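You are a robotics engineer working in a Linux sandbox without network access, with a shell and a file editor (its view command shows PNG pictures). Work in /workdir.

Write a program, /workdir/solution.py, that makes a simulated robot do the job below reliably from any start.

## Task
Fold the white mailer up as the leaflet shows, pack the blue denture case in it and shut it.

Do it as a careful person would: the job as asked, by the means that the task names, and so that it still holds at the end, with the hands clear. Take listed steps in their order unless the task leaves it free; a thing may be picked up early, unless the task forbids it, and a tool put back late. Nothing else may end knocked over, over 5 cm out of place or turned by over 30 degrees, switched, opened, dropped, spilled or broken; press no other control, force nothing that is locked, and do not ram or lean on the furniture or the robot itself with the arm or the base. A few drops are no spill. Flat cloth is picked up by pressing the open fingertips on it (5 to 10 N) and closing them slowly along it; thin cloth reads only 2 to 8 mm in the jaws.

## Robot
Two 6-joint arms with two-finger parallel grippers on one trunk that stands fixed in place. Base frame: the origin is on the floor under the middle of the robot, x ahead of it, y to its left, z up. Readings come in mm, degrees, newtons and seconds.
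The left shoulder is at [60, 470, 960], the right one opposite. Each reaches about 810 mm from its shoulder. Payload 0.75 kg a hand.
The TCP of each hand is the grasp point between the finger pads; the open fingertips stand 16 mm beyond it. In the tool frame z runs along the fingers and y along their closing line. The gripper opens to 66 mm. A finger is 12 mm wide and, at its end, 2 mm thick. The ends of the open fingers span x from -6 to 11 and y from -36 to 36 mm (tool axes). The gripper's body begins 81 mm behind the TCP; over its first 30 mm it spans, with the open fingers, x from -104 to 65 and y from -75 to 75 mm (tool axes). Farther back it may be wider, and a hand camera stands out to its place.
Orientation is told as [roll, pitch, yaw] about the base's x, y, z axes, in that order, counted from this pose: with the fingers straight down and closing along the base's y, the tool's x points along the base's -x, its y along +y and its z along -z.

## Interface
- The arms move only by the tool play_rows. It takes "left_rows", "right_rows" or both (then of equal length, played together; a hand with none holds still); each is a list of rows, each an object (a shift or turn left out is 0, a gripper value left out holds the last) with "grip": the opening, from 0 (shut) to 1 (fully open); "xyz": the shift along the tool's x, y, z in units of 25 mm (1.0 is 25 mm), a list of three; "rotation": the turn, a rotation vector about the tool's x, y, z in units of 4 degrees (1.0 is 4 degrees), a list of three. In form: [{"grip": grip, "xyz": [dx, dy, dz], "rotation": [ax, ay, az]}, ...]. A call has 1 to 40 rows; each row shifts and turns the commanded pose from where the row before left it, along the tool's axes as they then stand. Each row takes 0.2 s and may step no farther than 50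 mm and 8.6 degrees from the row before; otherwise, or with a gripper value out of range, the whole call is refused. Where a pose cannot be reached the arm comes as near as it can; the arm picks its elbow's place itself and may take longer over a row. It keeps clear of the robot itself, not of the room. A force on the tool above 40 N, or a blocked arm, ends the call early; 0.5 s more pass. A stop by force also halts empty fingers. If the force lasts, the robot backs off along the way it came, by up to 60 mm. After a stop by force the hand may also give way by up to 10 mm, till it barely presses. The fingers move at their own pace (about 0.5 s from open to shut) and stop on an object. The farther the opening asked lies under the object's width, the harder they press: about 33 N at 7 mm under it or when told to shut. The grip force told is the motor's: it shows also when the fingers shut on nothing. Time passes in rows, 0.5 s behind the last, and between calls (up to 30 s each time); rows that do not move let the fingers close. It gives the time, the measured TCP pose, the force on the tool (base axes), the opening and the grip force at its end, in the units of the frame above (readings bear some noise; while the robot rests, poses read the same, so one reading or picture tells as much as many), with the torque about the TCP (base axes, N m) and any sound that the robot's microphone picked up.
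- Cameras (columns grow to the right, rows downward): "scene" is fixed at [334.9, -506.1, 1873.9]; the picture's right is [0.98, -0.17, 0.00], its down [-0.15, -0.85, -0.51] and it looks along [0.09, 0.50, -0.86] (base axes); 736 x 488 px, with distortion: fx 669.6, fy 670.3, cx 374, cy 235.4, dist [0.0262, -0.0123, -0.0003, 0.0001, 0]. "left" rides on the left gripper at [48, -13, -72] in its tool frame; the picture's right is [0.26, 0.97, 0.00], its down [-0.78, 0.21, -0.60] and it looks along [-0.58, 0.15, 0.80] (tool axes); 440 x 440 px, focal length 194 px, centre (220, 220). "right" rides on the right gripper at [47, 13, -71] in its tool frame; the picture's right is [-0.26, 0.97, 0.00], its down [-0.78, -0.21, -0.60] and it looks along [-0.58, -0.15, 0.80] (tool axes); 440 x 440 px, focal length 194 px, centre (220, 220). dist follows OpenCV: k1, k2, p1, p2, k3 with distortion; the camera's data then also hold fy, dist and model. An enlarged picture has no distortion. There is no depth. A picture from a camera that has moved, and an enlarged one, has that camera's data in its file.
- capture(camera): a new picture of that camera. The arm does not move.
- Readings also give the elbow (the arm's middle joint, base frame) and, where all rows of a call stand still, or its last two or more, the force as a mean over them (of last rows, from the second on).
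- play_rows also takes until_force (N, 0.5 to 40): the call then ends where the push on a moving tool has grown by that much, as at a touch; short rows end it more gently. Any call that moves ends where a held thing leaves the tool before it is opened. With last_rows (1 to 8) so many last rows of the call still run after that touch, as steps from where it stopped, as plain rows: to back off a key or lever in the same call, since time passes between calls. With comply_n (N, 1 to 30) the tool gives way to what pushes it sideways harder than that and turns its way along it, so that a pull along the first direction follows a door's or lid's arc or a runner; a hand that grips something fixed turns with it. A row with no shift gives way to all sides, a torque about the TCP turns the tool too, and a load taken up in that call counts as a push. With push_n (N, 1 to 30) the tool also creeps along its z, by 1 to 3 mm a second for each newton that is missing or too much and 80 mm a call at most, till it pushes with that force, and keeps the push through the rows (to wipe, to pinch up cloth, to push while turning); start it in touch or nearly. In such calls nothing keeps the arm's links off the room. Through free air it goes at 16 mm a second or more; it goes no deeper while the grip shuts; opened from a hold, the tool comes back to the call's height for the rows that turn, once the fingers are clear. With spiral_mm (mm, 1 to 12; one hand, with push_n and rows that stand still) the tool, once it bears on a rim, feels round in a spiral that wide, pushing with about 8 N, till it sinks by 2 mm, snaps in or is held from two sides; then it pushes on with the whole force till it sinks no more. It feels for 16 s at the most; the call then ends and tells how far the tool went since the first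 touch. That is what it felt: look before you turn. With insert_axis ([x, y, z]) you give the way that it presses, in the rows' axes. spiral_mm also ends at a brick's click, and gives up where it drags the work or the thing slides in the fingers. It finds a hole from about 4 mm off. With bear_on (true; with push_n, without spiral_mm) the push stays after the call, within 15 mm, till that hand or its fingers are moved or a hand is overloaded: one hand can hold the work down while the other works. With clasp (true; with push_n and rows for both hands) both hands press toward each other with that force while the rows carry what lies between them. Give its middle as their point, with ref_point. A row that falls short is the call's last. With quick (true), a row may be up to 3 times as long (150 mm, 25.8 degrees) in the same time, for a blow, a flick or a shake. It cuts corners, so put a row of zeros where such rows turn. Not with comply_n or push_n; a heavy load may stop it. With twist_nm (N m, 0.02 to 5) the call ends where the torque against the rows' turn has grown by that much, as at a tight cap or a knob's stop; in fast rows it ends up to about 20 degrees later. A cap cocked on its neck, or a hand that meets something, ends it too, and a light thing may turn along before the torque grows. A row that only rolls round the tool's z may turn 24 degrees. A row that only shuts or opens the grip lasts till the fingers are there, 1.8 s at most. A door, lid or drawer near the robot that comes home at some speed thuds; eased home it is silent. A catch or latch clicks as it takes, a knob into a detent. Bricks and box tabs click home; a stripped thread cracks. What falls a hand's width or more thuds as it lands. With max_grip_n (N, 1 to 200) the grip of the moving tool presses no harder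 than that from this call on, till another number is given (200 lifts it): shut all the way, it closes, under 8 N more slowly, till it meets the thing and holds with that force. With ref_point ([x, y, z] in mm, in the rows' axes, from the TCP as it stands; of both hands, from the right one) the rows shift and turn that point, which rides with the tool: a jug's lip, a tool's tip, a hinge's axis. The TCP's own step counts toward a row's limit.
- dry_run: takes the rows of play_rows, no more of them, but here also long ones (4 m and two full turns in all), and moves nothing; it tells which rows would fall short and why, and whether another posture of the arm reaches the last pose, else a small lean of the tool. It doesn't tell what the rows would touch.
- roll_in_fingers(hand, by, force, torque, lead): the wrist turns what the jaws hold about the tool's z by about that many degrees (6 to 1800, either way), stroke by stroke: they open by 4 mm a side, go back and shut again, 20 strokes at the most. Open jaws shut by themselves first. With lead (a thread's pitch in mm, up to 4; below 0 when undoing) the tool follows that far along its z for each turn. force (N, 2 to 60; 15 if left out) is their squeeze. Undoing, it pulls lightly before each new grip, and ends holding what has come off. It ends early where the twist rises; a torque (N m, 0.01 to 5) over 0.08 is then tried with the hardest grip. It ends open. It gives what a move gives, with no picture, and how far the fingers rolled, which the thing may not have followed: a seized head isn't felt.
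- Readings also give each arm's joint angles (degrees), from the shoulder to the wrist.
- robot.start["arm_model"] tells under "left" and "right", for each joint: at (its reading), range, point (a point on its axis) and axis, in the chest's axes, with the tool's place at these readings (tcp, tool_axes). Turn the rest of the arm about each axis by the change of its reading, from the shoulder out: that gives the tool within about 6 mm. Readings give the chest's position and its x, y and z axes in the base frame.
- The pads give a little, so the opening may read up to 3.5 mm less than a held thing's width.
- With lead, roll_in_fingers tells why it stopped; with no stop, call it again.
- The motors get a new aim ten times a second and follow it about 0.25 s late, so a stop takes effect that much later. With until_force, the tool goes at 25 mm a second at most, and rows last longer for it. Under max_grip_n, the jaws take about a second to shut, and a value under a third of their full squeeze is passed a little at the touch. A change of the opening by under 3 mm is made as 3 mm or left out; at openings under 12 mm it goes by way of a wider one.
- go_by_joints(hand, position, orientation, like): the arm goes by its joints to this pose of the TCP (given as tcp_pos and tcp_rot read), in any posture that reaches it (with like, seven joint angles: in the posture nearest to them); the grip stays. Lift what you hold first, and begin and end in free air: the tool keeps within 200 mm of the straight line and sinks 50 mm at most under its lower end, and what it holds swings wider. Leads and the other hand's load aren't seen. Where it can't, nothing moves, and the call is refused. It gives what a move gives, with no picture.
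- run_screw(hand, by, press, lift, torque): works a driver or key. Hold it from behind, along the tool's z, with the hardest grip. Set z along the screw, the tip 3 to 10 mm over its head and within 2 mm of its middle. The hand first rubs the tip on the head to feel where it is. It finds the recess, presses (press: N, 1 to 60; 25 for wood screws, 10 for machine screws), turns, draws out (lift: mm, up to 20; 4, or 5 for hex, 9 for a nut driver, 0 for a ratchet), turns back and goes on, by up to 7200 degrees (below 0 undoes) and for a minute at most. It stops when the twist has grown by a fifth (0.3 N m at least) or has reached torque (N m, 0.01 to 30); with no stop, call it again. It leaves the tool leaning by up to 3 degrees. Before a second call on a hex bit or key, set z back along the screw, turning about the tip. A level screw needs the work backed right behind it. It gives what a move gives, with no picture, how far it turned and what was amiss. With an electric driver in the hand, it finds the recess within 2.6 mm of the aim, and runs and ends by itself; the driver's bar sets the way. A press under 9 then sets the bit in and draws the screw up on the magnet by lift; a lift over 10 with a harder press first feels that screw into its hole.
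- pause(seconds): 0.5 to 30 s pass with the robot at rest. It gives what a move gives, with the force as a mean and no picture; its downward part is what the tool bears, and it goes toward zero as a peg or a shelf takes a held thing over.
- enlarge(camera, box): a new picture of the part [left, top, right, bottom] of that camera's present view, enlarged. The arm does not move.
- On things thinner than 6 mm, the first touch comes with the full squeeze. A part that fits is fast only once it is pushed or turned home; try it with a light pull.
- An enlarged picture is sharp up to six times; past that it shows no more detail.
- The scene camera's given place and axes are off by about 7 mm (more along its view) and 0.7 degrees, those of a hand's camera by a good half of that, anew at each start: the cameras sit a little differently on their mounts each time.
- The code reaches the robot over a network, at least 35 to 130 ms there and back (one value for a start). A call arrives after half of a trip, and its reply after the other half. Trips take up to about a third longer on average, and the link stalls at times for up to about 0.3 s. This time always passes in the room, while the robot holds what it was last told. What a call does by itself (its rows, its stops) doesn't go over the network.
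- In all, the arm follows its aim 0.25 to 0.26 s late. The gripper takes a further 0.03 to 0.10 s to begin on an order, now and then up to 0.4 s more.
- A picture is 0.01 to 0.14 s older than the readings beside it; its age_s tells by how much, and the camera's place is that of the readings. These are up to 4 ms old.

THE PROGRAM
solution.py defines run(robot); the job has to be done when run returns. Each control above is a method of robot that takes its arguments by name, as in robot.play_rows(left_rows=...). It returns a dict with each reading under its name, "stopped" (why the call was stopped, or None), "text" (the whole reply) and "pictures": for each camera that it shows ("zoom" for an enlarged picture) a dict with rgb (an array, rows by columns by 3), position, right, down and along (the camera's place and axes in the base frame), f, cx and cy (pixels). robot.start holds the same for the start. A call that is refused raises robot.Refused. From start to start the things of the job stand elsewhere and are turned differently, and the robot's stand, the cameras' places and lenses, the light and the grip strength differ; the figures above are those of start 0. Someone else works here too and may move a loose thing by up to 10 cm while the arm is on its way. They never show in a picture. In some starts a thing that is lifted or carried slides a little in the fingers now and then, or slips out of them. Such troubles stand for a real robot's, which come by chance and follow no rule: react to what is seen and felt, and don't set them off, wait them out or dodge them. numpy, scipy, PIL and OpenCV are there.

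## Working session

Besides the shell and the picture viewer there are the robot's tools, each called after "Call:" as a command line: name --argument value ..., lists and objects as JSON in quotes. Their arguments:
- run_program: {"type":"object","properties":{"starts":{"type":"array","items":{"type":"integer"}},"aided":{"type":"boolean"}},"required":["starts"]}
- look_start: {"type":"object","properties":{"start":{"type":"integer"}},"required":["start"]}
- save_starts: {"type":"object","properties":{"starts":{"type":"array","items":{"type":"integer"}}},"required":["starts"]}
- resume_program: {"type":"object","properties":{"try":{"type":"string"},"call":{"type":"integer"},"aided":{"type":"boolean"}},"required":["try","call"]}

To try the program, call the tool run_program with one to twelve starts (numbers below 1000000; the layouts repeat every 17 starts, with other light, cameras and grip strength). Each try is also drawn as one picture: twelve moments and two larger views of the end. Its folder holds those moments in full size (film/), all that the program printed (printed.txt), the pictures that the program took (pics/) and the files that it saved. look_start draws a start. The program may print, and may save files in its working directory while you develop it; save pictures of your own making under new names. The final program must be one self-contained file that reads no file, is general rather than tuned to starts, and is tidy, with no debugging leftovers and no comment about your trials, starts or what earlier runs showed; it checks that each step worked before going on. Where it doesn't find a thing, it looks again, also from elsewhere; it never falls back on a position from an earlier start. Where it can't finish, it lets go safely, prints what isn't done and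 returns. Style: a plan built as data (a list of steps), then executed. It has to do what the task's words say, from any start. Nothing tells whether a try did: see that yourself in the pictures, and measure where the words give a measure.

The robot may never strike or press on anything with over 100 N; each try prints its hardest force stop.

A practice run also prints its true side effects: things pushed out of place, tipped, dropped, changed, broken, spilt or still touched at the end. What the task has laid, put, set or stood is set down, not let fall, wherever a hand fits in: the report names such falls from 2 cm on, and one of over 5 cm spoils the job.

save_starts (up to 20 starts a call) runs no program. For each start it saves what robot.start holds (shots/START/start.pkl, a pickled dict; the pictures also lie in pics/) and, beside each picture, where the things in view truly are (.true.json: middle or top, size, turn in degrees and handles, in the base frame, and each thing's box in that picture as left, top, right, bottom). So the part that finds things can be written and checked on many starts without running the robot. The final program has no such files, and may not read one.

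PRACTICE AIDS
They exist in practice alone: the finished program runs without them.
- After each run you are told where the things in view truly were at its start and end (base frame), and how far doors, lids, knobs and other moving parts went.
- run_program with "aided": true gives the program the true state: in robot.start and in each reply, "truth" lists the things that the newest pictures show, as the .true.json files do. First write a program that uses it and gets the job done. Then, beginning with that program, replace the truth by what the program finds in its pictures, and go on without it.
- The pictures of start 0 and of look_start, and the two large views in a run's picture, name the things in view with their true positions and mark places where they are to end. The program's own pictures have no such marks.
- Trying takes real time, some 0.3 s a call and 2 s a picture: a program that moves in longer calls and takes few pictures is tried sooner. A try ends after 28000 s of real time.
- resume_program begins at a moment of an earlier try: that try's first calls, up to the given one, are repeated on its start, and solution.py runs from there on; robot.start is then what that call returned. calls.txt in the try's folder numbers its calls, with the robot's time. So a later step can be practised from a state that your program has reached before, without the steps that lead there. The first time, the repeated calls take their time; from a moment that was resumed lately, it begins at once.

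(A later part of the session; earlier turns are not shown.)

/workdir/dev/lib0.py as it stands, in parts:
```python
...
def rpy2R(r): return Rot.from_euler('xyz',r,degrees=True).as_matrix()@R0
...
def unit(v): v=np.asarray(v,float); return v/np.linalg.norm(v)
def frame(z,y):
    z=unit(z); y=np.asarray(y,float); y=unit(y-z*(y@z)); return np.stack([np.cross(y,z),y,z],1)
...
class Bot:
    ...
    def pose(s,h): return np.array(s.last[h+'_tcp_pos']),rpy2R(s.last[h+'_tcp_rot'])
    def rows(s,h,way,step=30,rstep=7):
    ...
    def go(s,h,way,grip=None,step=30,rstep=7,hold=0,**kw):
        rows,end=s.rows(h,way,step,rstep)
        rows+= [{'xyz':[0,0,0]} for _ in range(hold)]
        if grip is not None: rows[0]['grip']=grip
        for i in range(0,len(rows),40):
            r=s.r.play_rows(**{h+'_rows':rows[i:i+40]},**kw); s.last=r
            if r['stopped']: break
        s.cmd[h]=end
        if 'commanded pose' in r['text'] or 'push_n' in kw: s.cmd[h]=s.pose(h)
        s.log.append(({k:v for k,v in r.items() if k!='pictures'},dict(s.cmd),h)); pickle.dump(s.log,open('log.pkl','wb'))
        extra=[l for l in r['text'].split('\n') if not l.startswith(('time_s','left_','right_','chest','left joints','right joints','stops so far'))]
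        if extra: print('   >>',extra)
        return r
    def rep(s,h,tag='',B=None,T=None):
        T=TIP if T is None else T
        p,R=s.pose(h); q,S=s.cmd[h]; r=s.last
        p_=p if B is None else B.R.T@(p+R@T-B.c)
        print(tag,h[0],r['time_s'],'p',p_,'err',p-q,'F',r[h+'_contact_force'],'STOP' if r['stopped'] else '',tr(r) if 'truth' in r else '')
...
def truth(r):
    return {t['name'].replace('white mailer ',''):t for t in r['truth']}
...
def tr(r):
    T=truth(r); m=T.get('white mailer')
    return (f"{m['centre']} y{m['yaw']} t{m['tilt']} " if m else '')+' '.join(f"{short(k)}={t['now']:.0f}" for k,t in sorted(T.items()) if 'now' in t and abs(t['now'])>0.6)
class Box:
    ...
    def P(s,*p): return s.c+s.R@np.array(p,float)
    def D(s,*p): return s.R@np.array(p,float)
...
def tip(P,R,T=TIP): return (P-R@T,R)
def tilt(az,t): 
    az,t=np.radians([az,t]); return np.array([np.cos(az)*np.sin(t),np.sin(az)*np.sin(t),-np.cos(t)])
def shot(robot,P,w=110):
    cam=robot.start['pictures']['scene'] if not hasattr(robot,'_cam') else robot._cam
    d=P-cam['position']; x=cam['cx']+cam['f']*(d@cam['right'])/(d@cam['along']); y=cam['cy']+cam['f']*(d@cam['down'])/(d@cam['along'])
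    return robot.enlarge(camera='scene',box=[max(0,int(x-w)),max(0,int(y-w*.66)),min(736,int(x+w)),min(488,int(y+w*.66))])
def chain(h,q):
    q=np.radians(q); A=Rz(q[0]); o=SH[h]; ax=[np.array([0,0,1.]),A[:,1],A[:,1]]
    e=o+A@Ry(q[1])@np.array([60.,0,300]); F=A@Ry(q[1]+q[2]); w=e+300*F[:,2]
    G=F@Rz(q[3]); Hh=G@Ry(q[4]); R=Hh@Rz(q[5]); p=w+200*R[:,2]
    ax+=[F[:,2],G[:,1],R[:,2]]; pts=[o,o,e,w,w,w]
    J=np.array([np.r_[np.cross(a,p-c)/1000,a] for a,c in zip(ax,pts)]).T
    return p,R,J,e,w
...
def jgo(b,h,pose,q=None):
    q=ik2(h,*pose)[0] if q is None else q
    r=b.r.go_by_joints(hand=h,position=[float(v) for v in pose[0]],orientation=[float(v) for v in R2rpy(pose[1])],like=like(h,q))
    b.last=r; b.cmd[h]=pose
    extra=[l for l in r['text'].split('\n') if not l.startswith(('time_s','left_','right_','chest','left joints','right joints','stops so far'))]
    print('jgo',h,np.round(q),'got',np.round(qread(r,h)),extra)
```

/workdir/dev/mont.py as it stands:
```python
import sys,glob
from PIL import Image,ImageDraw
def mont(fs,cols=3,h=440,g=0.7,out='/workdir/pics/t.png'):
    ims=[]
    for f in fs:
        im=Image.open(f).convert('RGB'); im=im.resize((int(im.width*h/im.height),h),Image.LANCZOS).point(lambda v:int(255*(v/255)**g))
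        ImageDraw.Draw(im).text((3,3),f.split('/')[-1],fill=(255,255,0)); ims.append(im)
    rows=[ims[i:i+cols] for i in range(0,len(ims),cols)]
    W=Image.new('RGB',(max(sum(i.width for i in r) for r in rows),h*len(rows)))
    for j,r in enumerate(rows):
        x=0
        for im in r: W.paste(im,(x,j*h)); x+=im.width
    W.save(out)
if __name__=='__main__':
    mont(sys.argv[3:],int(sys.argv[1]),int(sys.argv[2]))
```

```bash
cd /workdir; cat > dev/e2.py <<'E'
def run(robot):
    b=Bot(robot); B=Box(robot.start)
    Rr=frame(B.D(*tilt(100,35)),B.D(-1,0,0))
    b.go('right',[tip(B.P(40,-20,130),Rr),tip(B.P(30,0,45),Rr)],grip=0)
    b.go('right',[tip(B.P(30,0,15),Rr)],step=5,hold=2); b.rep('right','',B)
    b.go('right',[],hold=10,push_n=12,bear_on=True,insert_axis=list(Rr.T@[0,0,-1.])); b.rep('right','',B)
    Rl=frame(B.D(*tilt(0,35)),B.D(1,0,1)); T=np.array([0,-33,16.])
    jgo(b,'left',tip(B.P(-200,25,100),Rl,T))
    b.go('left',[tip(B.P(-200,25,15),Rl,T)],grip=1); b.rep('left','',B,T)
    b.go('left',[tip(B.P(-200,25,-15),Rl,T)],step=2,until_force=3); b.rep('left','touch',B,T)
    for k in range(5):
        p,R=b.cmd['left']
        r=b.go('left',[(p+B.D(5,0,0),R)],step=1,hold=1,push_n=1,insert_axis=list(R.T@[0,0,-1.])); b.rep('left',k,B,T)
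    b.rep('right','',B)
    robot.capture(camera='left')
    for k in range(8):
        p,R=b.cmd['left']
        r=b.go('left',[(p+B.D(2,0,3),R)],hold=1); b.rep('left',k,B,T)
    robot.capture(camera='left')
    shot(robot,B.P(-130,0,0),70)
E
cat dev/lib0.py dev/e2.py > solution.py
```

```text
(no output)
```

Call:
run_program --starts '[7]' --aided true

```text
start 7: the program ran to its end; ended at 35 s after 22 calls; force stops 0; side effects: lab box is still touched; picture: runs/009_start7/film.png
truly, at the start (base frame, mm): white mailer middle [419.0, 47.0, 741.0], turned -56.0 degrees; blue denture case middle [651.0, -92.0, 754.0], turned -106.0 degrees; white mailer inside top [423.0, 49.0, 743.0], turned -56.0 degrees; white mailer left inner wall middle [327.0, 182.0, 741.0], turned to -0.0 degrees (shut 90.0, open 0.0); white mailer left wall top middle [343.0, 158.0, 741.0], turned to -0.0 degrees (shut 90.0, open 0.0); white mailer left outer wall middle [360.0, 134.0, 741.0], turned to -0.0 degrees (shut 90.0, open 0.0); white mailer left back ear middle [428.0, 170.0, 741.0], turned to 0.0 degrees (shut 90.0, open 0.0); white mailer left front ear middle [301.0, 84.0, 741.0], turned to -0.0 degrees (shut 90.0, open 0.0); white mailer left lid wing middle [499.0, 205.0, 741.0], turned to 0.0 degrees (shut 90.0, open 0.0); white mailer back wall middle [484.0, 91.0, 741.0], turned to -0.0 degrees (shut 90.0, open 0.0); white mailer right front ear middle [411.0, -77.0, 741.0], turned to -0.0 degrees (shut 90.0, open 0.0); white mailer lid middle [547.0, 134.0, 741.0], turned to -0.0 degrees (shut 90.0, open 0.0); white mailer front wall middle [355.0, 3.0, 741.0], turned to 0.0 degrees (shut 90.0, open 0.0); white mailer right outer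 wall middle [478.0, -40.0, 741.0], turned to -0.0 degrees (shut 90.0, open 0.0); white mailer right wall top middle [495.0, -65.0, 741.0], turned to -0.0 degrees (shut 90.0, open 0.0); white mailer right inner wall middle [511.0, -89.0, 741.0], turned to -0.0 degrees (shut 90.0, open 0.0)
truly, at the end (base frame, mm): white mailer middle [434.0, 49.0, 741.0], turned -56.0 degrees; blue denture case middle [651.0, -92.0, 754.0], turned -106.0 degrees; white mailer inside top [438.0, 51.0, 743.0], turned -56.0 degrees; white mailer left inner wall middle [342.0, 184.0, 749.0], turned to 5.0 degrees (shut 90.0, open 0.0); white mailer left wall top middle [358.0, 160.0, 744.0], turned to 5.0 degrees (shut 90.0, open 0.0); white mailer front wall middle [370.0, 5.0, 742.0], turned to 0.0 degrees (shut 90.0, open 0.0); white mailer left outer wall middle [375.0, 135.0, 742.0], turned to 1.8 degrees (shut 90.0, open 0.0); white mailer right outer wall middle [493.0, -38.0, 742.0], turned to 0.1 degrees (shut 90.0, open 0.0); white mailer back wall middle [499.0, 93.0, 742.0], turned to 0.0 degrees (shut 90.0, open 0.0); white mailer left back ear middle [443.0, 172.0, 742.0], turned to 0.0 degrees (shut 90.0, open 0.0); white mailer right front ear middle [426.0, -75.0, 742.0], turned to 0.0 degrees (shut 90.0, open 0.0); white mailer right wall top middle [510.0, -63.0, 742.0], turned to -0.0 degrees (shut 90.0, open 0.0); white mailer right back ear middle [552.0, 11.0, 742.0], turned to 0.0 degrees (shut 90.0, open 0.0); white mailer left front ear middle [316.0, 86.0, 742.0], turned to 0.0 degrees (shut 90.0, open 0.0); white mailer right inner wall middle [526.0, -87.0, 742.0], turned to -0.0 degrees (shut 90.0, open 0.0); white mailer left lid wing middle [514.0,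 207.0, 742.0], turned to 0.0 degrees (shut 90.0, open 0.0)
truly, parts that move: white mailer left inner wall turns from 90 (shut) to 0 (open) degrees: -0 at the start, -0 to 5 on the way, 5 at the end; white mailer left wall top turns from 90 (shut) to 0 (open) degrees: -0 at the start, -0 to 5 on the way, 5 at the end; white mailer left outer wall turns from 90 (shut) to 0 (open) degrees: -0 at the start, -0 to 2.3 on the way, 1.8 at the end; white mailer left back ear turns from 90 (shut) to 0 (open) degrees: 0 at the start, 0 to 0 on the way, 0 at the end; white mailer left front ear turns from 90 (shut) to 0 (open) degrees: -0 at the start, -0 to -0 on the way, 0 at the end; white mailer left lid wing turns from 90 (shut) to 0 (open) degrees: 0 at the start, 0 to 0 on the way, 0 at the end; white mailer back wall turns from 90 (shut) to 0 (open) degrees: -0 at the start, -0 to -0 on the way, 0 at the end; white mailer right front ear turns from 90 (shut) to 0 (open) degrees: -0 at the start, -0 to -0 on the way, 0 at the end
 r 5.0 p [31.5 -0.2 16.4] err [ 0.7 -1.3  1.5] F [-2.1, -2.7, 2.0]  [419.0, 47.0, 741.0] y-56.0 t0 
 r 7.6 p [28.2  8.2 11.8] err [0. 0. 0.] F [-3.6, -6.8, 12.9]  [424.0, 54.0, 741.0] y-56.0 t0 
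jgo left [-37.   1. 136. 129. -14. -24.] got [-38.   3. 137. 128. -13. -24.] []
 l 13.2 p [-201.6   22.8   14.4] err [-2.7 -0.2 -0.7] F [0.0, 0.8, 0.7]  [425.0, 55.0, 741.0] y-56.0 t0 
   >> ["stopped in row 8 (left hand): the force on the tool changed by as much as was asked; the commanded pose now lies on the row's line, as far along as the tool got"]
touch l 15.4 p [-203.4   23.1    1.3] err [0. 0. 0.] F [0.2, 0.3, 2.3] STOP [425.0, 55.0, 741.0] y-55.0 t0 
0 l 17.4 p [-203.2   23.3    1.3] err [0. 0. 0.] F [-2.0, 2.0, 2.8]  [425.0, 56.0, 741.0] y-55.0 t0 
1 l 19.5 p [-195.5   24.5    3.5] err [0. 0. 0.] F [-1.4, 2.5, 0.3]  [425.0, 56.0, 741.0] y-55.0 t0 
2 l 21.6 p [-193.8   25.1    1.6] err [0. 0. 0.] F [-2.3, 4.2, 4.1]  [425.0, 56.0, 741.0] y-55.0 t0 
3 l 23.8 p [-190.6   25.4    1.6] err [0. 0. 0.] F [-4.8, 5.6, 5.6]  [426.0, 56.0, 741.0] y-56.0 t0 
4 l 25.8 p [-188.5   27.3    1.7] err [0. 0. 0.] F [-5.6, 8.8, 7.0]  [427.0, 55.0, 741.0] y-56.0 t0 
 r 25.8 p [28.9 10.7 11.6] err [ 2.4  0.7 -0.3] F [-2.9, -4.7, 13.5]  [427.0, 55.0, 741.0] y-56.0 t0 
0 l 26.9 p [-187.9   27.6    2. ] err [-0.5  1.2 -2.8] F [-5.3, 7.6, 1.8]  [428.0, 54.0, 741.0] y-56.0 t0 
1 l 27.9 p [-187.9   27.8    2.1] err [-1.3  2.7 -5.9] F [-4.5, 6.3, -0.4]  [428.0, 54.0, 741.0] y-56.0 t0 
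2 l 29.1 p [-187.2   28.     2.3] err [-1.7  3.9 -8.8] F [-2.4, 6.9, -1.6]  [429.0, 54.0, 741.0] y-56.0 t0 
3 l 30.1 p [-187.1   28.2    3. ] err [ -2.4   5.3 -11.3] F [-1.9, 7.4, -3.1]  [429.0, 54.0, 741.0] y-56.0 t0 low=1
4 l 31.1 p [-185.    28.3    6.5] err [ -2.3   5.4 -10.7] F [-2.9, 6.8, -1.8]  [430.0, 52.0, 741.0] y-56.0 t0 liw=1 low=2 lwt=1
5 l 32.1 p [-182.3   29.3    8.9] err [ -1.1   5.3 -11.3] F [-2.1, 6.7, -1.5]  [432.0, 51.0, 741.0] y-56.0 t0 liw=2 low=2 lwt=2
6 l 33.1 p [-180.1   29.4   12.6] err [ -0.8   5.4 -10.5] F [-2.8, 6.6, -1.2]  [434.0, 49.0, 741.0] y-56.0 t0 liw=4 low=2 lwt=4
7 l 34.2 p [-179.    29.4   14.4] err [ -1.3   6.1 -11.8] F [-2.8, 7.4, -0.4]  [434.0, 49.0, 741.0] y-56.0 t0 liw=5 low=2 lwt=5
```

```bash
cd /workdir; tail -5 runs/009_start7/calls.txt | tr '\n' ';'; cat > dev/e3.py <<'E'
def run(robot):
    b=Bot(robot); B=Box(robot.start); T=np.array([0,-33,16.])
    p,R=b.pose('left'); b.cmd['left']=(p+[0,0,3],R)
    for u,z in ((-175,25),(-160,45),(-140,60),(-120,65),(-100,65),(-85,60)):
        b.go('left',[tip(B.P(u,20,z),R,T)],step=5,hold=1); b.rep('left','',B,T)
    robot.capture(camera='left')
    for u,z in ((-100,65),(-120,65),(-140,60),(-160,50),(-190,50),(-220,60)):
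        b.go('left',[tip(B.P(u,20,z),R,T)],step=5,hold=1); b.rep('left','',B,T)
    for t in (2,10,30):
        print(tr(robot.pause(seconds=t)))
    robot.capture(camera='left')
E
cat dev/lib0.py dev/e3.py > solution.py
```

```text
18 32.1 s play_rows;19 33.1 s play_rows;20 34.2 s play_rows;21 34.3 s capture;22 34.4 s enlarge;
```

Call:
resume_program --try "009_start7" --call 20 --aided true

```text
start 7: the program ran to its end; ended at 100 s after 17 calls; force stops 0; side effects: lab box is still touched; picture: runs/010_start7/film.png
truly, at the start (base frame, mm): white mailer middle [419.0, 47.0, 741.0], turned -56.0 degrees; blue denture case middle [651.0, -92.0, 754.0], turned -106.0 degrees; white mailer inside top [423.0, 49.0, 743.0], turned -56.0 degrees; white mailer left inner wall middle [327.0, 182.0, 741.0], turned to -0.0 degrees (shut 90.0, open 0.0); white mailer left wall top middle [343.0, 158.0, 741.0], turned to -0.0 degrees (shut 90.0, open 0.0); white mailer left outer wall middle [360.0, 134.0, 741.0], turned to -0.0 degrees (shut 90.0, open 0.0); white mailer left back ear middle [428.0, 170.0, 741.0], turned to 0.0 degrees (shut 90.0, open 0.0); white mailer left front ear middle [301.0, 84.0, 741.0], turned to -0.0 degrees (shut 90.0, open 0.0); white mailer left lid wing middle [499.0, 205.0, 741.0], turned to 0.0 degrees (shut 90.0, open 0.0); white mailer back wall middle [484.0, 91.0, 741.0], turned to -0.0 degrees (shut 90.0, open 0.0); white mailer right front ear middle [411.0, -77.0, 741.0], turned to -0.0 degrees (shut 90.0, open 0.0); white mailer lid middle [547.0, 134.0, 741.0], turned to -0.0 degrees (shut 90.0, open 0.0); white mailer front wall middle [355.0, 3.0, 741.0], turned to 0.0 degrees (shut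 90.0, open 0.0); white mailer right outer wall middle [478.0, -40.0, 741.0], turned to -0.0 degrees (shut 90.0, open 0.0); white mailer right wall top middle [495.0, -65.0, 741.0], turned to -0.0 degrees (shut 90.0, open 0.0); white mailer right inner wall middle [511.0, -89.0, 741.0], turned to -0.0 degrees (shut 90.0, open 0.0)
truly, at the end (base frame, mm): white mailer middle [435.0, 49.0, 741.0], turned -56.0 degrees; blue denture case middle [651.0, -92.0, 754.0], turned -106.0 degrees; white mailer inside top [438.0, 52.0, 743.0], turned -56.0 degrees; white mailer front wall middle [371.0, 6.0, 742.0], turned to 0.0 degrees (shut 90.0, open 0.0); white mailer right outer wall middle [494.0, -37.0, 742.0], turned to 0.1 degrees (shut 90.0, open 0.0); white mailer back wall middle [499.0, 93.0, 742.0], turned to 0.0 degrees (shut 90.0, open 0.0); white mailer right front ear middle [426.0, -74.0, 742.0], turned to 0.0 degrees (shut 90.0, open 0.0); white mailer left inner wall middle [342.0, 185.0, 742.0], turned to 0.5 degrees (shut 90.0, open 0.0); white mailer right wall top middle [511.0, -62.0, 742.0], turned to -0.0 degrees (shut 90.0, open 0.0); white mailer right back ear middle [553.0, 12.0, 742.0], turned to 0.0 degrees (shut 90.0, open 0.0); white mailer left wall top middle [359.0, 161.0, 742.0], turned to 0.4 degrees (shut 90.0, open 0.0); white mailer left outer wall middle [376.0, 136.0, 741.0], turned to -0.0 degrees (shut 90.0, open 0.0); white mailer right inner wall middle [527.0, -86.0, 742.0], turned to -0.0 degrees (shut 90.0, open 0.0); white mailer left front ear middle [317.0, 87.0, 742.0], turned to 0.0 degrees (shut 90.0, open 0.0); white mailer left back ear middle [443.0, 173.0, 742.0], turned to 0.0 degrees (shut 90.0, open 0.0);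 white mailer lid middle [562.0, 136.0, 742.0], turned to -0.0 degrees (shut 90.0, open 0.0)
truly, parts that move: white mailer left inner wall turns from 90 (shut) to 0 (open) degrees: -0 at the start, -0 to 4.8 on the way, 0.5 at the end; white mailer left wall top turns from 90 (shut) to 0 (open) degrees: -0 at the start, -0 to 4.9 on the way, 0.4 at the end; white mailer left outer wall turns from 90 (shut) to 0 (open) degrees: -0 at the start, -0 to 2.3 on the way, -0 at the end; white mailer left back ear turns from 90 (shut) to 0 (open) degrees: 0 at the start, 0 to 0 on the way, 0 at the end; white mailer left front ear turns from 90 (shut) to 0 (open) degrees: -0 at the start, -0 to -0 on the way, 0 at the end; white mailer left lid wing turns from 90 (shut) to 0 (open) degrees: 0 at the start, 0 to 0 on the way, 0 at the end; white mailer back wall turns from 90 (shut) to 0 (open) degrees: -0 at the start, -0 to -0 on the way, 0 at the end; white mailer right front ear turns from 90 (shut) to 0 (open) degrees: -0 at the start, -0 to -0 on the way, 0 at the end
 l 35.6 p [-164.    13.3   28.5] err [ -0.1 -12.4   4. ] F [0.0, -0.1, -0.8]  [434.0, 48.0, 741.0] y-56.0 t0 
 l 37.7 p [-149.8   13.9   47.2] err [  0.  -11.5   2.7] F [0.4, 0.1, -2.5]  [434.0, 49.0, 741.0] y-56.0 t0 
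 l 39.7 p [-132.    13.1   63.6] err [ -1.8 -10.1   4. ] F [0.7, 0.3, -3.5]  [435.0, 49.0, 741.0] y-56.0 t0 
 l 41.5 p [-109.2   13.9   79. ] err [ -0.1 -11.5  14.8] F [-3.0, 2.4, 0.9]  [435.0, 49.0, 741.0] y-56.0 t0 
 l 43.2 p [-90.1  14.   78.6] err [ -0.5 -10.9  14.4] F [-2.9, 3.1, -0.2]  [435.0, 49.0, 741.0] y-56.0 t0 
 l 44.8 p [-74.   13.4  73.3] err [ -0.3 -12.   14.1] F [-3.1, 2.5, 1.5]  [435.0, 49.0, 741.0] y-56.0 t0 
 l 46.5 p [-88.3   8.8  70.9] err [ -3.5 -15.5   6.4] F [3.0, -2.8, -2.1]  [435.0, 49.0, 741.0] y-56.0 t0 
 l 48.3 p [-108.1    9.2   71.7] err [ -3.  -15.3   7.3] F [3.4, -3.0, -1.5]  [435.0, 49.0, 741.0] y-56.0 t0 
 l 50.1 p [-126.1   10.3   66.1] err [ -1.1 -16.3   6.7] F [2.1, -3.1, -1.7]  [435.0, 49.0, 741.0] y-56.0 t0 
 l 51.9 p [-145.6    9.6   56.3] err [ -1.4 -17.1   7. ] F [2.9, -3.0, -2.6]  [435.0, 49.0, 741.0] y-56.0 t0 
 l 54.2 p [-173.8   11.2   55.8] err [  0.9 -17.6   6.5] F [3.2, -2.4, -1.6]  [435.0, 49.0, 741.0] y-56.0 t0 
 l 56.4 p [-205.1   13.7   66.7] err [  2.2 -15.    7.5] F [2.7, -2.7, -0.6]  [435.0, 49.0, 741.0] y-56.0 t0 
[435.0, 49.0, 741.0] y-56.0 t0 
[435.0, 49.0, 741.0] y-56.0 t0 
[435.0, 49.0, 741.0] y-56.0 t0
```

```bash
cd /workdir; cat > dev/e3.py <<'E'
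def run(robot):
    b=Bot(robot); B=Box(robot.start); T=np.array([0,-33,16.])
    p,R=b.pose('left')
    C=B.P(-134,0,1.5)
    for k in range(22):
        p,Rm=b.pose('left'); t=p+Rm@T; d=B.R.T@(t-C); a=np.arctan2(d[2],-d[0]); rad=B.D(-np.cos(a),0,np.sin(a)); tan=B.D(np.sin(a),0,np.cos(a))
        F=np.array(b.last['left_contact_force']); fr=F@rad
        step=tan*4+rad*(np.clip((fr-5)*0.3,-1.5,1.5)-0.15)
        b.go('left',[(b.cmd['left'][0]+step,R)],hold=2); b.rep('left',f'{np.degrees(a):.0f} {fr:.1f}',B,T)
        if k in(8,16): robot.capture(camera='left')
    robot.capture(camera='left')
    b.go('left',[(b.cmd['left'][0]+[0,0,40],R)]);b.rep('left','',B,T)
    for t in (2,10,30):
        print(tr(robot.pause(seconds=t)))
    robot.capture(camera='left')
E
cat dev/lib0.py dev/e3.py > solution.py
```

```text
(no output)
```

Call:
resume_program --try "009_start7" --call 20 --aided true

```text
start 7: the program ran to its end; ended at 107 s after 30 calls; force stops 0; side effects: lab box is still touched; picture: runs/011_start7/film.png
truly, at the start (base frame, mm): white mailer middle [419.0, 47.0, 741.0], turned -56.0 degrees; blue denture case middle [651.0, -92.0, 754.0], turned -106.0 degrees; white mailer inside top [423.0, 49.0, 743.0], turned -56.0 degrees; white mailer left inner wall middle [327.0, 182.0, 741.0], turned to -0.0 degrees (shut 90.0, open 0.0); white mailer left wall top middle [343.0, 158.0, 741.0], turned to -0.0 degrees (shut 90.0, open 0.0); white mailer left outer wall middle [360.0, 134.0, 741.0], turned to -0.0 degrees (shut 90.0, open 0.0); white mailer left back ear middle [428.0, 170.0, 741.0], turned to 0.0 degrees (shut 90.0, open 0.0); white mailer left front ear middle [301.0, 84.0, 741.0], turned to -0.0 degrees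 (shut 90.0, open 0.0); white mailer left lid wing middle [499.0, 205.0, 741.0], turned to 0.0 degrees (shut 90.0, open 0.0); white mailer back wall middle [484.0, 91.0, 741.0], turned to -0.0 degrees (shut 90.0, open 0.0); white mailer right front ear middle [411.0, -77.0, 741.0], turned to -0.0 degrees (shut 90.0, open 0.0); white mailer lid middle [547.0, 134.0, 741.0], turned to -0.0 degrees (shut 90.0, open 0.0); white mailer front wall middle [355.0, 3.0, 741.0], turned to 0.0 degrees (shut 90.0, open 0.0); white mailer right outer wall middle [478.0, -40.0, 741.0], turned to -0.0 degrees (shut 90.0, open 0.0); white mailer right wall top middle [495.0, -65.0, 741.0], turned to -0.0 degrees (shut 90.0, open 0.0); white mailer right inner wall middle [511.0, -89.0, 741.0], turned to -0.0 degrees (shut 90.0, open 0.0)
truly, at the end (base frame, mm): white mailer middle [435.0, 50.0, 741.0], turned -56.0 degrees; blue denture case middle [651.0, -92.0, 754.0], turned -106.0 degrees; white mailer inside top [438.0, 52.0, 743.0], turned -56.0 degrees; white mailer front wall middle [370.0, 6.0, 742.0], turned to 0.0 degrees (shut 90.0, open 0.0); white mailer left outer wall middle [375.0, 136.0, 741.0], turned to -0.0 degrees (shut 90.0, open 0.0); white mailer right outer wall middle [494.0, -37.0, 742.0], turned to 0.1 degrees (shut 90.0, open 0.0); white mailer left wall top middle [359.0, 161.0, 742.0], turned to 0.4 degrees (shut 90.0, open 0.0); white mailer back wall middle [499.0, 94.0, 742.0], turned to 0.0 degrees (shut 90.0, open 0.0); white mailer left back ear middle [443.0, 173.0, 742.0], turned to 0.0 degrees (shut 90.0, open 0.0); white mailer right front ear middle [426.0, -74.0, 742.0], turned to 0.0 degrees (shut 90.0, open 0.0); white mailer left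 inner wall middle [342.0, 185.0, 742.0], turned to 0.5 degrees (shut 90.0, open 0.0); white mailer right wall top middle [511.0, -62.0, 742.0], turned to -0.0 degrees (shut 90.0, open 0.0); white mailer right back ear middle [553.0, 12.0, 742.0], turned to 0.0 degrees (shut 90.0, open 0.0); white mailer left front ear middle [317.0, 87.0, 742.0], turned to 0.0 degrees (shut 90.0, open 0.0); white mailer right inner wall middle [527.0, -86.0, 742.0], turned to -0.0 degrees (shut 90.0, open 0.0); white mailer left lid wing middle [514.0, 208.0, 742.0], turned to 0.0 degrees (shut 90.0, open 0.0)
truly, parts that move: white mailer left inner wall turns from 90 (shut) to 0 (open) degrees: -0 at the start, -0 to 4.8 on the way, 0.5 at the end; white mailer left wall top turns from 90 (shut) to 0 (open) degrees: -0 at the start, -0 to 4.9 on the way, 0.4 at the end; white mailer left outer wall turns from 90 (shut) to 0 (open) degrees: -0 at the start, -0 to 1.9 on the way, -0 at the end; white mailer left back ear turns from 90 (shut) to 0 (open) degrees: 0 at the start, 0 to 0 on the way, 0 at the end; white mailer left front ear turns from 90 (shut) to 0 (open) degrees: -0 at the start, -0 to -0 on the way, 0 at the end; white mailer left lid wing turns from 90 (shut) to 0 (open) degrees: 0 at the start, 0 to 0 on the way, 0 at the end; white mailer back wall turns from 90 (shut) to 0 (open) degrees: -0 at the start, -0 to -0 on the way, 0 at the end; white mailer right front ear turns from 90 (shut) to 0 (open) degrees: -0 at the start, -0 to -0 on the way, 0 at the end
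  10.7   29.6] err [  0.5 -10.6   6.7] F [1.1, 0.4, -2.8]  [434.0, 49.0, 741.0] y-56.0 t0 
39 -2.0 l 39.1 p [-163.9    9.6   32.5] err [ -0.1 -11.7   7.5] F [0.6, 0.1, -1.9]  [434.0, 49.0, 741.0] y-56.0 t0 
46 -1.5 l 40.3 p [-159.2   11.5   35.4] err [  1.7 -11.2   9. ] F [-0.8, 0.4, -0.8]  [434.0, 49.0, 741.0] y-56.0 t0 
53 -0.2 l 41.5 p [-154.1   10.2   38.3] err [  1.  -12.5  10.9] F [-0.6, 1.0, -0.5]  [434.0, 49.0, 741.0] y-56.0 t0 
61 0.1 l 42.8 p [-150.1    8.9   40.9] err [ -0.3 -12.9  13. ] F [-1.2, 1.1, 0.1]  [434.0, 49.0, 741.0] y-56.0 t0 
68 0.7 l 44.0 p [-145.6   10.    43.5] err [  0.6 -12.4  15.5] F [-2.8, 3.2, 0.7]  [434.0, 49.0, 741.0] y-56.0 t0 
75 1.8 l 45.2 p [-141.3   10.1   43.1] err [  0.8 -12.6  15.1] F [-1.8, 2.6, 0.7]  [434.0, 49.0, 741.0] y-56.0 t0 
80 1.2 l 46.6 p [-136.1    9.3   42.5] err [  0.7 -13.8  15.1] F [-1.8, 3.4, 0.6]  [434.0, 49.0, 741.0] y-56.0 t0 
87 0.8 l 47.9 p [-131.9   10.3   42. ] err [  1.6 -13.4  15.8] F [-1.8, 2.9, 0.6]  [434.0, 49.0, 741.0] y-56.0 t0 
93 0.4 l 49.1 p [-128.3   10.2   40.4] err [  1.5 -13.1  15.9] F [-2.3, 2.2, 1.2]  [434.0, 49.0, 741.0] y-56.0 t0 
98 0.7 l 50.4 p [-124.8   10.1   39.5] err [  1.2 -13.   17. ] F [-1.8, 2.5, 1.7]  [434.0, 49.0, 741.0] y-56.0 t0 
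104 0.9 l 51.6 p [-121.3    8.8   37.1] err [  0.3 -13.6  16.9] F [-1.9, 1.9, 2.7]  [434.0, 49.0, 741.0] y-56.0 t0 
110 1.7 l 52.9 p [-118.8    9.8   33.8] err [  0.6 -12.4  16.1] F [-2.9, 2.4, 2.5]  [434.0, 49.0, 741.0] y-56.0 t0 
115 0.7 l 54.1 p [-115.6   10.4   31.1] err [  1.2 -12.2  16.4] F [-0.3, 2.1, 2.5]  [434.0, 49.0, 741.0] y-56.0 t0 
122 1.1 l 55.3 p [-112.     9.9   28.1] err [  1.4 -13.1  16.6] F [-1.8, 2.3, 1.9]  [434.0, 49.0, 741.0] y-56.0 t0 
130 -0.4 l 56.7 p [-109.6    9.7   24.9] err [  1.4 -13.5  17.2] F [-1.2, 1.9, 2.5]  [434.0, 49.0, 741.0] y-56.0 t0 
136 0.1 l 57.9 p [-107.3    9.5   20.4] err [  1.6 -14.2  16.7] F [-1.1, 2.0, 2.7]  [434.0, 49.0, 741.0] y-56.0 t0 
145 -0.3 l 59.1 p [-106.6    9.5   16.6] err [  1.4 -14.   17.1] F [-1.1, 1.0, 1.4]  [434.0, 49.0, 741.0] y-56.0 t0 
151 -0.6 l 60.4 p [-106.     9.5   12.3] err [  1.4 -14.1  17.1] F [-1.3, 2.0, 2.3]  [434.0, 49.0, 741.0] y-56.0 t0 
159 -1.4 l 61.6 p [-105.3    9.7    8. ] err [  2.1 -14.7  17.2] F [-2.5, 2.4, 2.9]  [434.0, 49.0, 741.0] y-56.0 t0 
 l 62.7 p [-108.2    9.    39.7] err [  0.2 -13.    8.6] F [1.1, -1.0, -1.7]  [434.0, 49.0, 741.0] y-56.0 t0 
[434.0, 49.0, 741.0] y-56.0 t0 
[434.0, 49.0, 741.0] y-56.0 t0 
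[435.0, 50.0, 741.0] y-56.0 t0
```

```bash
cd /workdir; d=$(ls -d runs/* | tail -1); python3 dev/mont.py 4 360 $(ls $d/pics/*.png | grep -v 000_ | head -6)
```

```text
(no output)
```

View /workdir/pics/t.png

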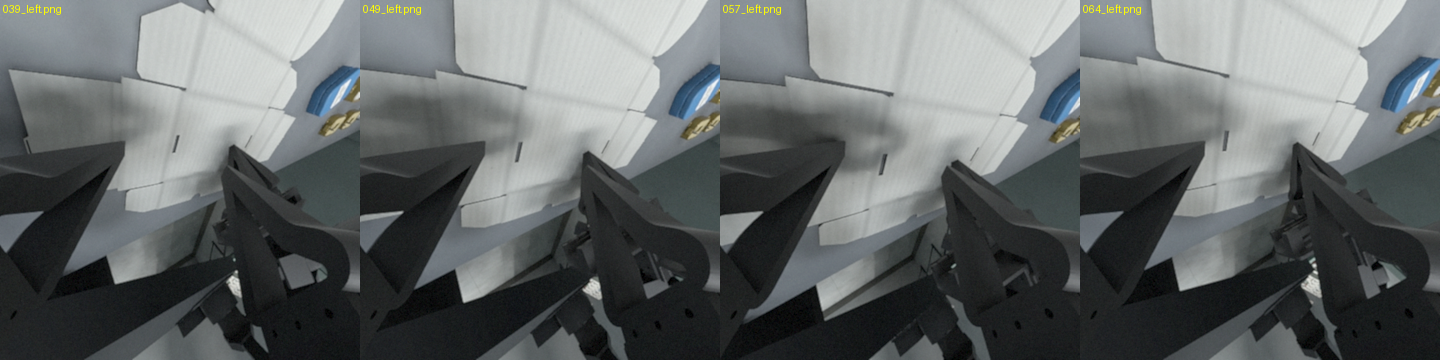

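```bash
cd /workdir; python3 - <<'E'
s=open('dev/lib0.py').read()
s=s.replace("""        s.cmd[h]=end
        if 'commanded pose' in r['text'] or 'push_n' in kw: s.cmd[h]=s.pose(h)""","""        start=s.cmd[h]; s.cmd[h]=end
        if 'on the row' in r['text']:
            d=unit(end[0]-start[0]); s.cmd[h]=(start[0]+d*((s.pose(h)[0]-start[0])@d),end[1])
        elif 'commanded pose' in r['text']: s.cmd[h]=s.pose(h)""").replace("if extra: print('   >>',extra)","if extra and 'as much as was asked' not in extra[0]: print('   >>',extra)")
open('dev/lib0.py','w').write(s)
E
cat > dev/e2.py <<'E'
def run(robot):
    b=Bot(robot); B=Box(robot.start)
    Rr=frame(B.D(*tilt(100,35)),B.D(-1,0,0))
    b.go('right',[tip(B.P(40,-20,130),Rr),tip(B.P(30,0,45),Rr)],grip=0)
    b.go('right',[tip(B.P(30,0,15),Rr)],step=5,hold=2)
    b.go('right',[],hold=10,push_n=22,bear_on=True,insert_axis=list(Rr.T@[0,0,-1.])); b.rep('right','',B)
    T=np.array([0,-33,16.])
    for i,(tl,pre,top) in enumerate([(30,9,70),(15,9,70),(30,13,70),(15,13,70)]):
        B=Box(b.last)
        Rl=frame(B.D(*tilt(0,tl)),B.D(1,0,1))
        if i==0: jgo(b,'left',tip(B.P(-195,25,100),Rl,T),q=[-37,1,136,-51,14,156])
        b.go('left',[tip(B.P(-195,25,40),Rl,T),tip(B.P(-193,25,12),Rl,T)],grip=1)
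        b.go('left',[tip(B.P(-193,25,-15),Rl,T)],step=2,until_force=3); b.rep('left',f'TRIAL {tl} {pre}',B,T)
        p,R=b.cmd['left']; t=B.R.T@(p+R@T-B.c)
        b.go('left',[(p+B.D(pre+4,0,0),R)],step=2); b.rep('left','in',B,T)
        if i==0: robot.capture(camera='left')
        rr=-134-(t[0]+pre+4)
        for a0,a1 in((0,35),(35,top)):
            way=[tip(B.P(-134-(rr+a*0.05)*np.cos(np.radians(a)),25,t[2]+(rr+a*0.05)*np.sin(np.radians(a))),R,T) for a in np.arange(a0+7,a1+1,7)]
            b.go('left',way); b.rep('left',a1,B,T)
        robot.capture(camera='left')
        b.go('left',[(b.cmd['left'][0]+[0,0,30],R),tip(B.P(-215,25,80),R,T)]); b.rep('left','off',B,T)
        if truth(b.last).get('left inner wall',{'now':0})['now']>3: break
    for t in (2,10):
        print(tr(robot.pause(seconds=t)))
E
cat dev/lib0.py dev/e2.py > solution.py
```

```text
(no output)
```

Call:
run_program --starts '[7]' --aided true

```text
start 7: the program ran to its end; ended at 70 s after 35 calls; force stops 0; side effects: lab box is still touched; picture: runs/012_start7/film.png
truly, at the start (base frame, mm): white mailer middle [419.0, 47.0, 741.0], turned -56.0 degrees; blue denture case middle [651.0, -92.0, 754.0], turned -106.0 degrees; white mailer inside top [423.0, 49.0, 743.0], turned -56.0 degrees; white mailer left inner wall middle [327.0, 182.0, 741.0], turned to -0.0 degrees (shut 90.0, open 0.0); white mailer left wall top middle [343.0, 158.0, 741.0], turned to -0.0 degrees (shut 90.0, open 0.0); white mailer left outer wall middle [360.0, 134.0, 741.0], turned to -0.0 degrees (shut 90.0, open 0.0); white mailer left back ear middle [428.0, 170.0, 741.0], turned to 0.0 degrees (shut 90.0, open 0.0); white mailer left front ear middle [301.0,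 84.0, 741.0], turned to -0.0 degrees (shut 90.0, open 0.0); white mailer left lid wing middle [499.0, 205.0, 741.0], turned to 0.0 degrees (shut 90.0, open 0.0); white mailer back wall middle [484.0, 91.0, 741.0], turned to -0.0 degrees (shut 90.0, open 0.0); white mailer right front ear middle [411.0, -77.0, 741.0], turned to -0.0 degrees (shut 90.0, open 0.0); white mailer lid middle [547.0, 134.0, 741.0], turned to -0.0 degrees (shut 90.0, open 0.0); white mailer front wall middle [355.0, 3.0, 741.0], turned to 0.0 degrees (shut 90.0, open 0.0); white mailer right outer wall middle [478.0, -40.0, 741.0], turned to -0.0 degrees (shut 90.0, open 0.0); white mailer right wall top middle [495.0, -65.0, 741.0], turned to -0.0 degrees (shut 90.0, open 0.0); white mailer right inner wall middle [511.0, -89.0, 741.0], turned to -0.0 degrees (shut 90.0, open 0.0)
truly, at the end (base frame, mm): white mailer middle [431.0, 65.0, 741.0], turned -55.0 degrees; blue denture case middle [651.0, -92.0, 754.0], turned -106.0 degrees; white mailer inside top [434.0, 67.0, 743.0], turned -55.0 degrees; white mailer right outer wall middle [491.0, -21.0, 742.0], turned to 0.0 degrees (shut 90.0, open 0.0); white mailer front wall middle [367.0, 21.0, 742.0], turned to 0.0 degrees (shut 90.0, open 0.0); white mailer right front ear middle [423.0, -58.0, 742.0], turned to 0.0 degrees (shut 90.0, open 0.0); white mailer back wall middle [495.0, 110.0, 741.0], turned to 0.0 degrees (shut 90.0, open 0.0); white mailer right wall top middle [508.0, -46.0, 742.0], turned to -0.0 degrees (shut 90.0, open 0.0); white mailer right back ear middle [549.0, 29.0, 742.0], turned to 0.0 degrees (shut 90.0, open 0.0); white mailer right inner wall middle [524.0, -70.0, 742.0], turned to -0.0 degrees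 (shut 90.0, open 0.0); white mailer left outer wall middle [371.0, 151.0, 742.0], turned to 0.0 degrees (shut 90.0, open 0.0); white mailer left inner wall middle [338.0, 200.0, 742.0], turned to -0.0 degrees (shut 90.0, open 0.0); white mailer left front ear middle [313.0, 101.0, 742.0], turned to 0.0 degrees (shut 90.0, open 0.0); white mailer left wall top middle [354.0, 176.0, 742.0], turned to -0.0 degrees (shut 90.0, open 0.0); white mailer left back ear middle [439.0, 189.0, 742.0], turned to 0.0 degrees (shut 90.0, open 0.0); white mailer lid middle [558.0, 153.0, 741.0], turned to -0.0 degrees (shut 90.0, open 0.0)
truly, parts that move: white mailer left inner wall turns from 90 (shut) to 0 (open) degrees: -0 at the start, -0 to -0 on the way, -0 at the end; white mailer left wall top turns from 90 (shut) to 0 (open) degrees: -0 at the start, -0 to -0 on the way, -0 at the end; white mailer left outer wall turns from 90 (shut) to 0 (open) degrees: -0 at the start, -0 to -0 on the way, 0 at the end; white mailer left back ear turns from 90 (shut) to 0 (open) degrees: 0 at the start, 0 to 0 on the way, 0 at the end; white mailer left front ear turns from 90 (shut) to 0 (open) degrees: -0 at the start, -0 to -0 on the way, 0 at the end; white mailer left lid wing turns from 90 (shut) to 0 (open) degrees: 0 at the start, 0 to 0 on the way, 0 at the end; white mailer back wall turns from 90 (shut) to 0 (open) degrees: -0 at the start, -0 to -0 on the way, 0 at the end; white mailer right front ear turns from 90 (shut) to 0 (open) degrees: -0 at the start, -0 to -0 on the way, 0 at the end
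its end (1 is at the shoulder); short by 24.0 mm and 0.0 degrees)']
   >> ['left hand out of reach, approached as far as the arm can: row 4 (row 4: joint 6 at its end (1 is at the shoulder); short by 5.0 mm and 1.0 degrees)']
TRIAL 30 9 l 13.3 p [-198.7   23.2   29.4] err [-4.2  3.  43.8] F [-2.1, 0.3, 1.6]  [430.0, 63.0, 741.0] y-55.0 t0 
in l 15.4 p [-188.2   25.5   28.3] err [-3.5  6.3 42.6] F [-2.6, 1.8, 0.7]  [430.0, 63.0, 741.0] y-55.0 t0 
35 l 17.1 p [-184.3   25.9   46.3] err [-4.4  8.6 32.8] F [0.2, 0.6, -3.3]  [430.0, 63.0, 741.0] y-55.0 t0 
70 l 18.7 p [-160.2   27.1   68.5] err [-2.6  7.9 36. ] F [-1.9, 2.3, -0.4]  [430.0, 63.0, 741.0] y-55.0 t0 
off l 20.3 p [-215.2   24.2  119.7] err [ 0.  -1.1 38.8] F [1.5, -3.0, -0.7]  [430.0, 64.0, 741.0] y-55.0 t0 
TRIAL 15 9 l 25.1 p [-197.6   26.3   29.3] err [-0.9  4.1 43.4] F [-0.4, 0.4, 1.5]  [430.0, 64.0, 741.0] y-55.0 t0 
in l 27.2 p [-188.5   26.    26.8] err [-3.3  6.9 40.8] F [-2.9, 2.6, 1.2]  [430.0, 64.0, 741.0] y-55.0 t0 
35 l 28.9 p [-184.    25.    46.1] err [-5.2  8.1 32.1] F [-0.6, 0.4, -2.1]  [430.0, 64.0, 741.0] y-55.0 t0 
70 l 30.5 p [-159.4   26.9   69.5] err [-2.5  7.3 36.8] F [-1.6, 1.7, -0.5]  [430.0, 64.0, 741.0] y-55.0 t0 
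off l 32.0 p [-213.9   25.5  118.5] err [ 1.8 -1.3 37.3] F [2.1, -2.3, -1.7]  [431.0, 64.0, 741.0] y-55.0 t0 
TRIAL 30 13 l 37.0 p [-195.6   24.3   30.2] err [-1.6  1.2 44.7] F [-0.5, -0.3, 2.0]  [431.0, 64.0, 741.0] y-55.0 t0 
in l 39.4 p [-184.8   26.    26.2] err [-3.5  7.  40.5] F [-2.7, 1.6, 0.5]  [431.0, 64.0, 741.0] y-55.0 t0 
35 l 41.0 p [-181.    25.4   43.2] err [-4.9  8.3 31.9] F [0.6, -0.1, -2.4]  [431.0, 64.0, 741.0] y-55.0 t0 
70 l 42.6 p [-161.6   25.7   61.8] err [-5.2  9.2 33. ] F [0.2, 0.9, -2.2]  [431.0, 65.0, 741.0] y-55.0 t0 
off l 44.2 p [-217.3   24.1  120.3] err [-1.3  0.5 39.4] F [2.0, -3.1, -1.8]  [431.0, 65.0, 741.0] y-55.0 t0 
TRIAL 15 13 l 49.0 p [-197.5   26.2   30. ] err [-1.   4.  44.2] F [1.1, -0.6, 0.9]  [431.0, 65.0, 741.0] y-55.0 t0 
in l 51.5 p [-185.6   26.5   25.3] err [-3.7  8.1 39.3] F [-1.6, 2.6, 0.1]  [431.0, 65.0, 741.0] y-55.0 t0 
35 l 53.1 p [-182.1   25.9   42.9] err [-5.3  9.7 31.2] F [-0.2, -0.4, -2.1]  [431.0, 65.0, 741.0] y-55.0 t0 
70 l 54.7 p [-161.4   26.8   62.9] err [-4.5  9.9 33.7] F [-1.6, 0.1, -2.0]  [431.0, 65.0, 741.0] y-55.0 t0 
off l 56.3 p [-217.3   25.2  119.9] err [-0.5  1.3 38.7] F [2.8, -2.3, -1.1]  [431.0, 65.0, 741.0] y-55.0 t0 
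[431.0, 65.0, 741.0] y-55.0 t0 
[431.0, 65.0, 741.0] y-55.0 t0
```

```bash
cd /workdir; cat > dev/e4.py <<'E'
def run(robot):
    b=Bot(robot); B=Box(robot.start); rng=np.random.default_rng(1)
    def both(ql,qr):
        rl,el=b.rows('left',[chain('left',ql)[:2]],step=8,rstep=2); rr,er=b.rows('right',[chain('right',qr)[:2]],step=8,rstep=2)
        n=max(len(rl),len(rr))+3
        z=[{'xyz':[0,0,0]}]
        r=robot.play_rows(left_rows=rl+z*(n-len(rl)),right_rows=rr+z*(n-len(rr))); b.last=r; b.cmd={'left':el,'right':er}
        b.log.append(({k:v for k,v in r.items() if k!='pictures'},dict(b.cmd),(ql,qr)))
        if 'out of reach' in r['text'] or r['stopped']: print(r['text'][-300:])
    Q=[([-45,5,110,0,60,-30],[35,35,80,0,40,0]),([-45,25,85,30,50,40],[20,10,120,-30,40,60]),([-35,-10,140,-20,30,10],[10,50,45,20,70,-40])]
    for ql,qr in Q:
        ql=np.array(ql,float);qr=np.array(qr,float)
        jgo(b,'right',chain('right',qr)[:2],qr); jgo(b,'left',chain('left',ql)[:2],ql)
        dl=np.zeros(6);dr=np.zeros(6)
        for k in range(10):
            if k<6:
                dl=np.where(np.abs(dl)>3,0,dl+2.5*rng.choice([-1,1],6)) ; dr=np.where(np.abs(dr)>3,0,dr+2.5*rng.choice([-1,1],6))
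            else:
                dl=dl+0.5*rng.choice([-1,1],6); dr=dr+0.5*rng.choice([-1,1],6)
            both(ql+dl,qr+dr)
            if k in(0,3): robot.capture(camera='left')
    pickle.dump(b.log,open('log.pkl','wb'))
    for h,o,az,tl,P in(('left','right',0,20,(-90,20,90)),('left','right',20,40,(-60,60,70)),('left','right',-20,10,(-20,0,60)),('right','left',100,35,(0,0,90)),('right','left',90,50,(20,40,70)),('right','left',110,25,(40,-40,60))):
        if (h,az) ==('right',100): jgo(b,'left',(np.array([300,500,1000.]),rpy2R([0,0,0])))
        R=frame(B.D(*tilt(az,tl)),B.D(0,1,0) if h=='left' else B.D(-1,0,0))
        jgo(b,h,tip(B.P(*P),R)); robot.capture(camera=h)
        b.go(h,[],hold=5,grip=0); robot.capture(camera=h); b.go(h,[],hold=5,grip=1)
E
cat dev/lib0.py dev/e4.py > solution.py; python3 - <<'E'
import sys; sys.path.insert(0,'/workdir/dev')
from lib0 import *
Q=[([-45,5,110,0,60,-30],[35,35,80,0,40,0]),([-45,25,85,30,50,40],[20,10,120,-30,40,60]),([-35,-10,140,-20,30,10],[10,50,45,20,70,-40])]
for a,b in Q: print(chain('left',a)[0],chain('right',b)[0])
E
```

```text
[325.3 204.7 927.6] [ 533.2 -138.7  863.3]
[494.9 143.4 935.3] [ 445.5 -398.1  868.4]
[293.6 264.7 889.7] [ 659.4 -299.   898.8]
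```

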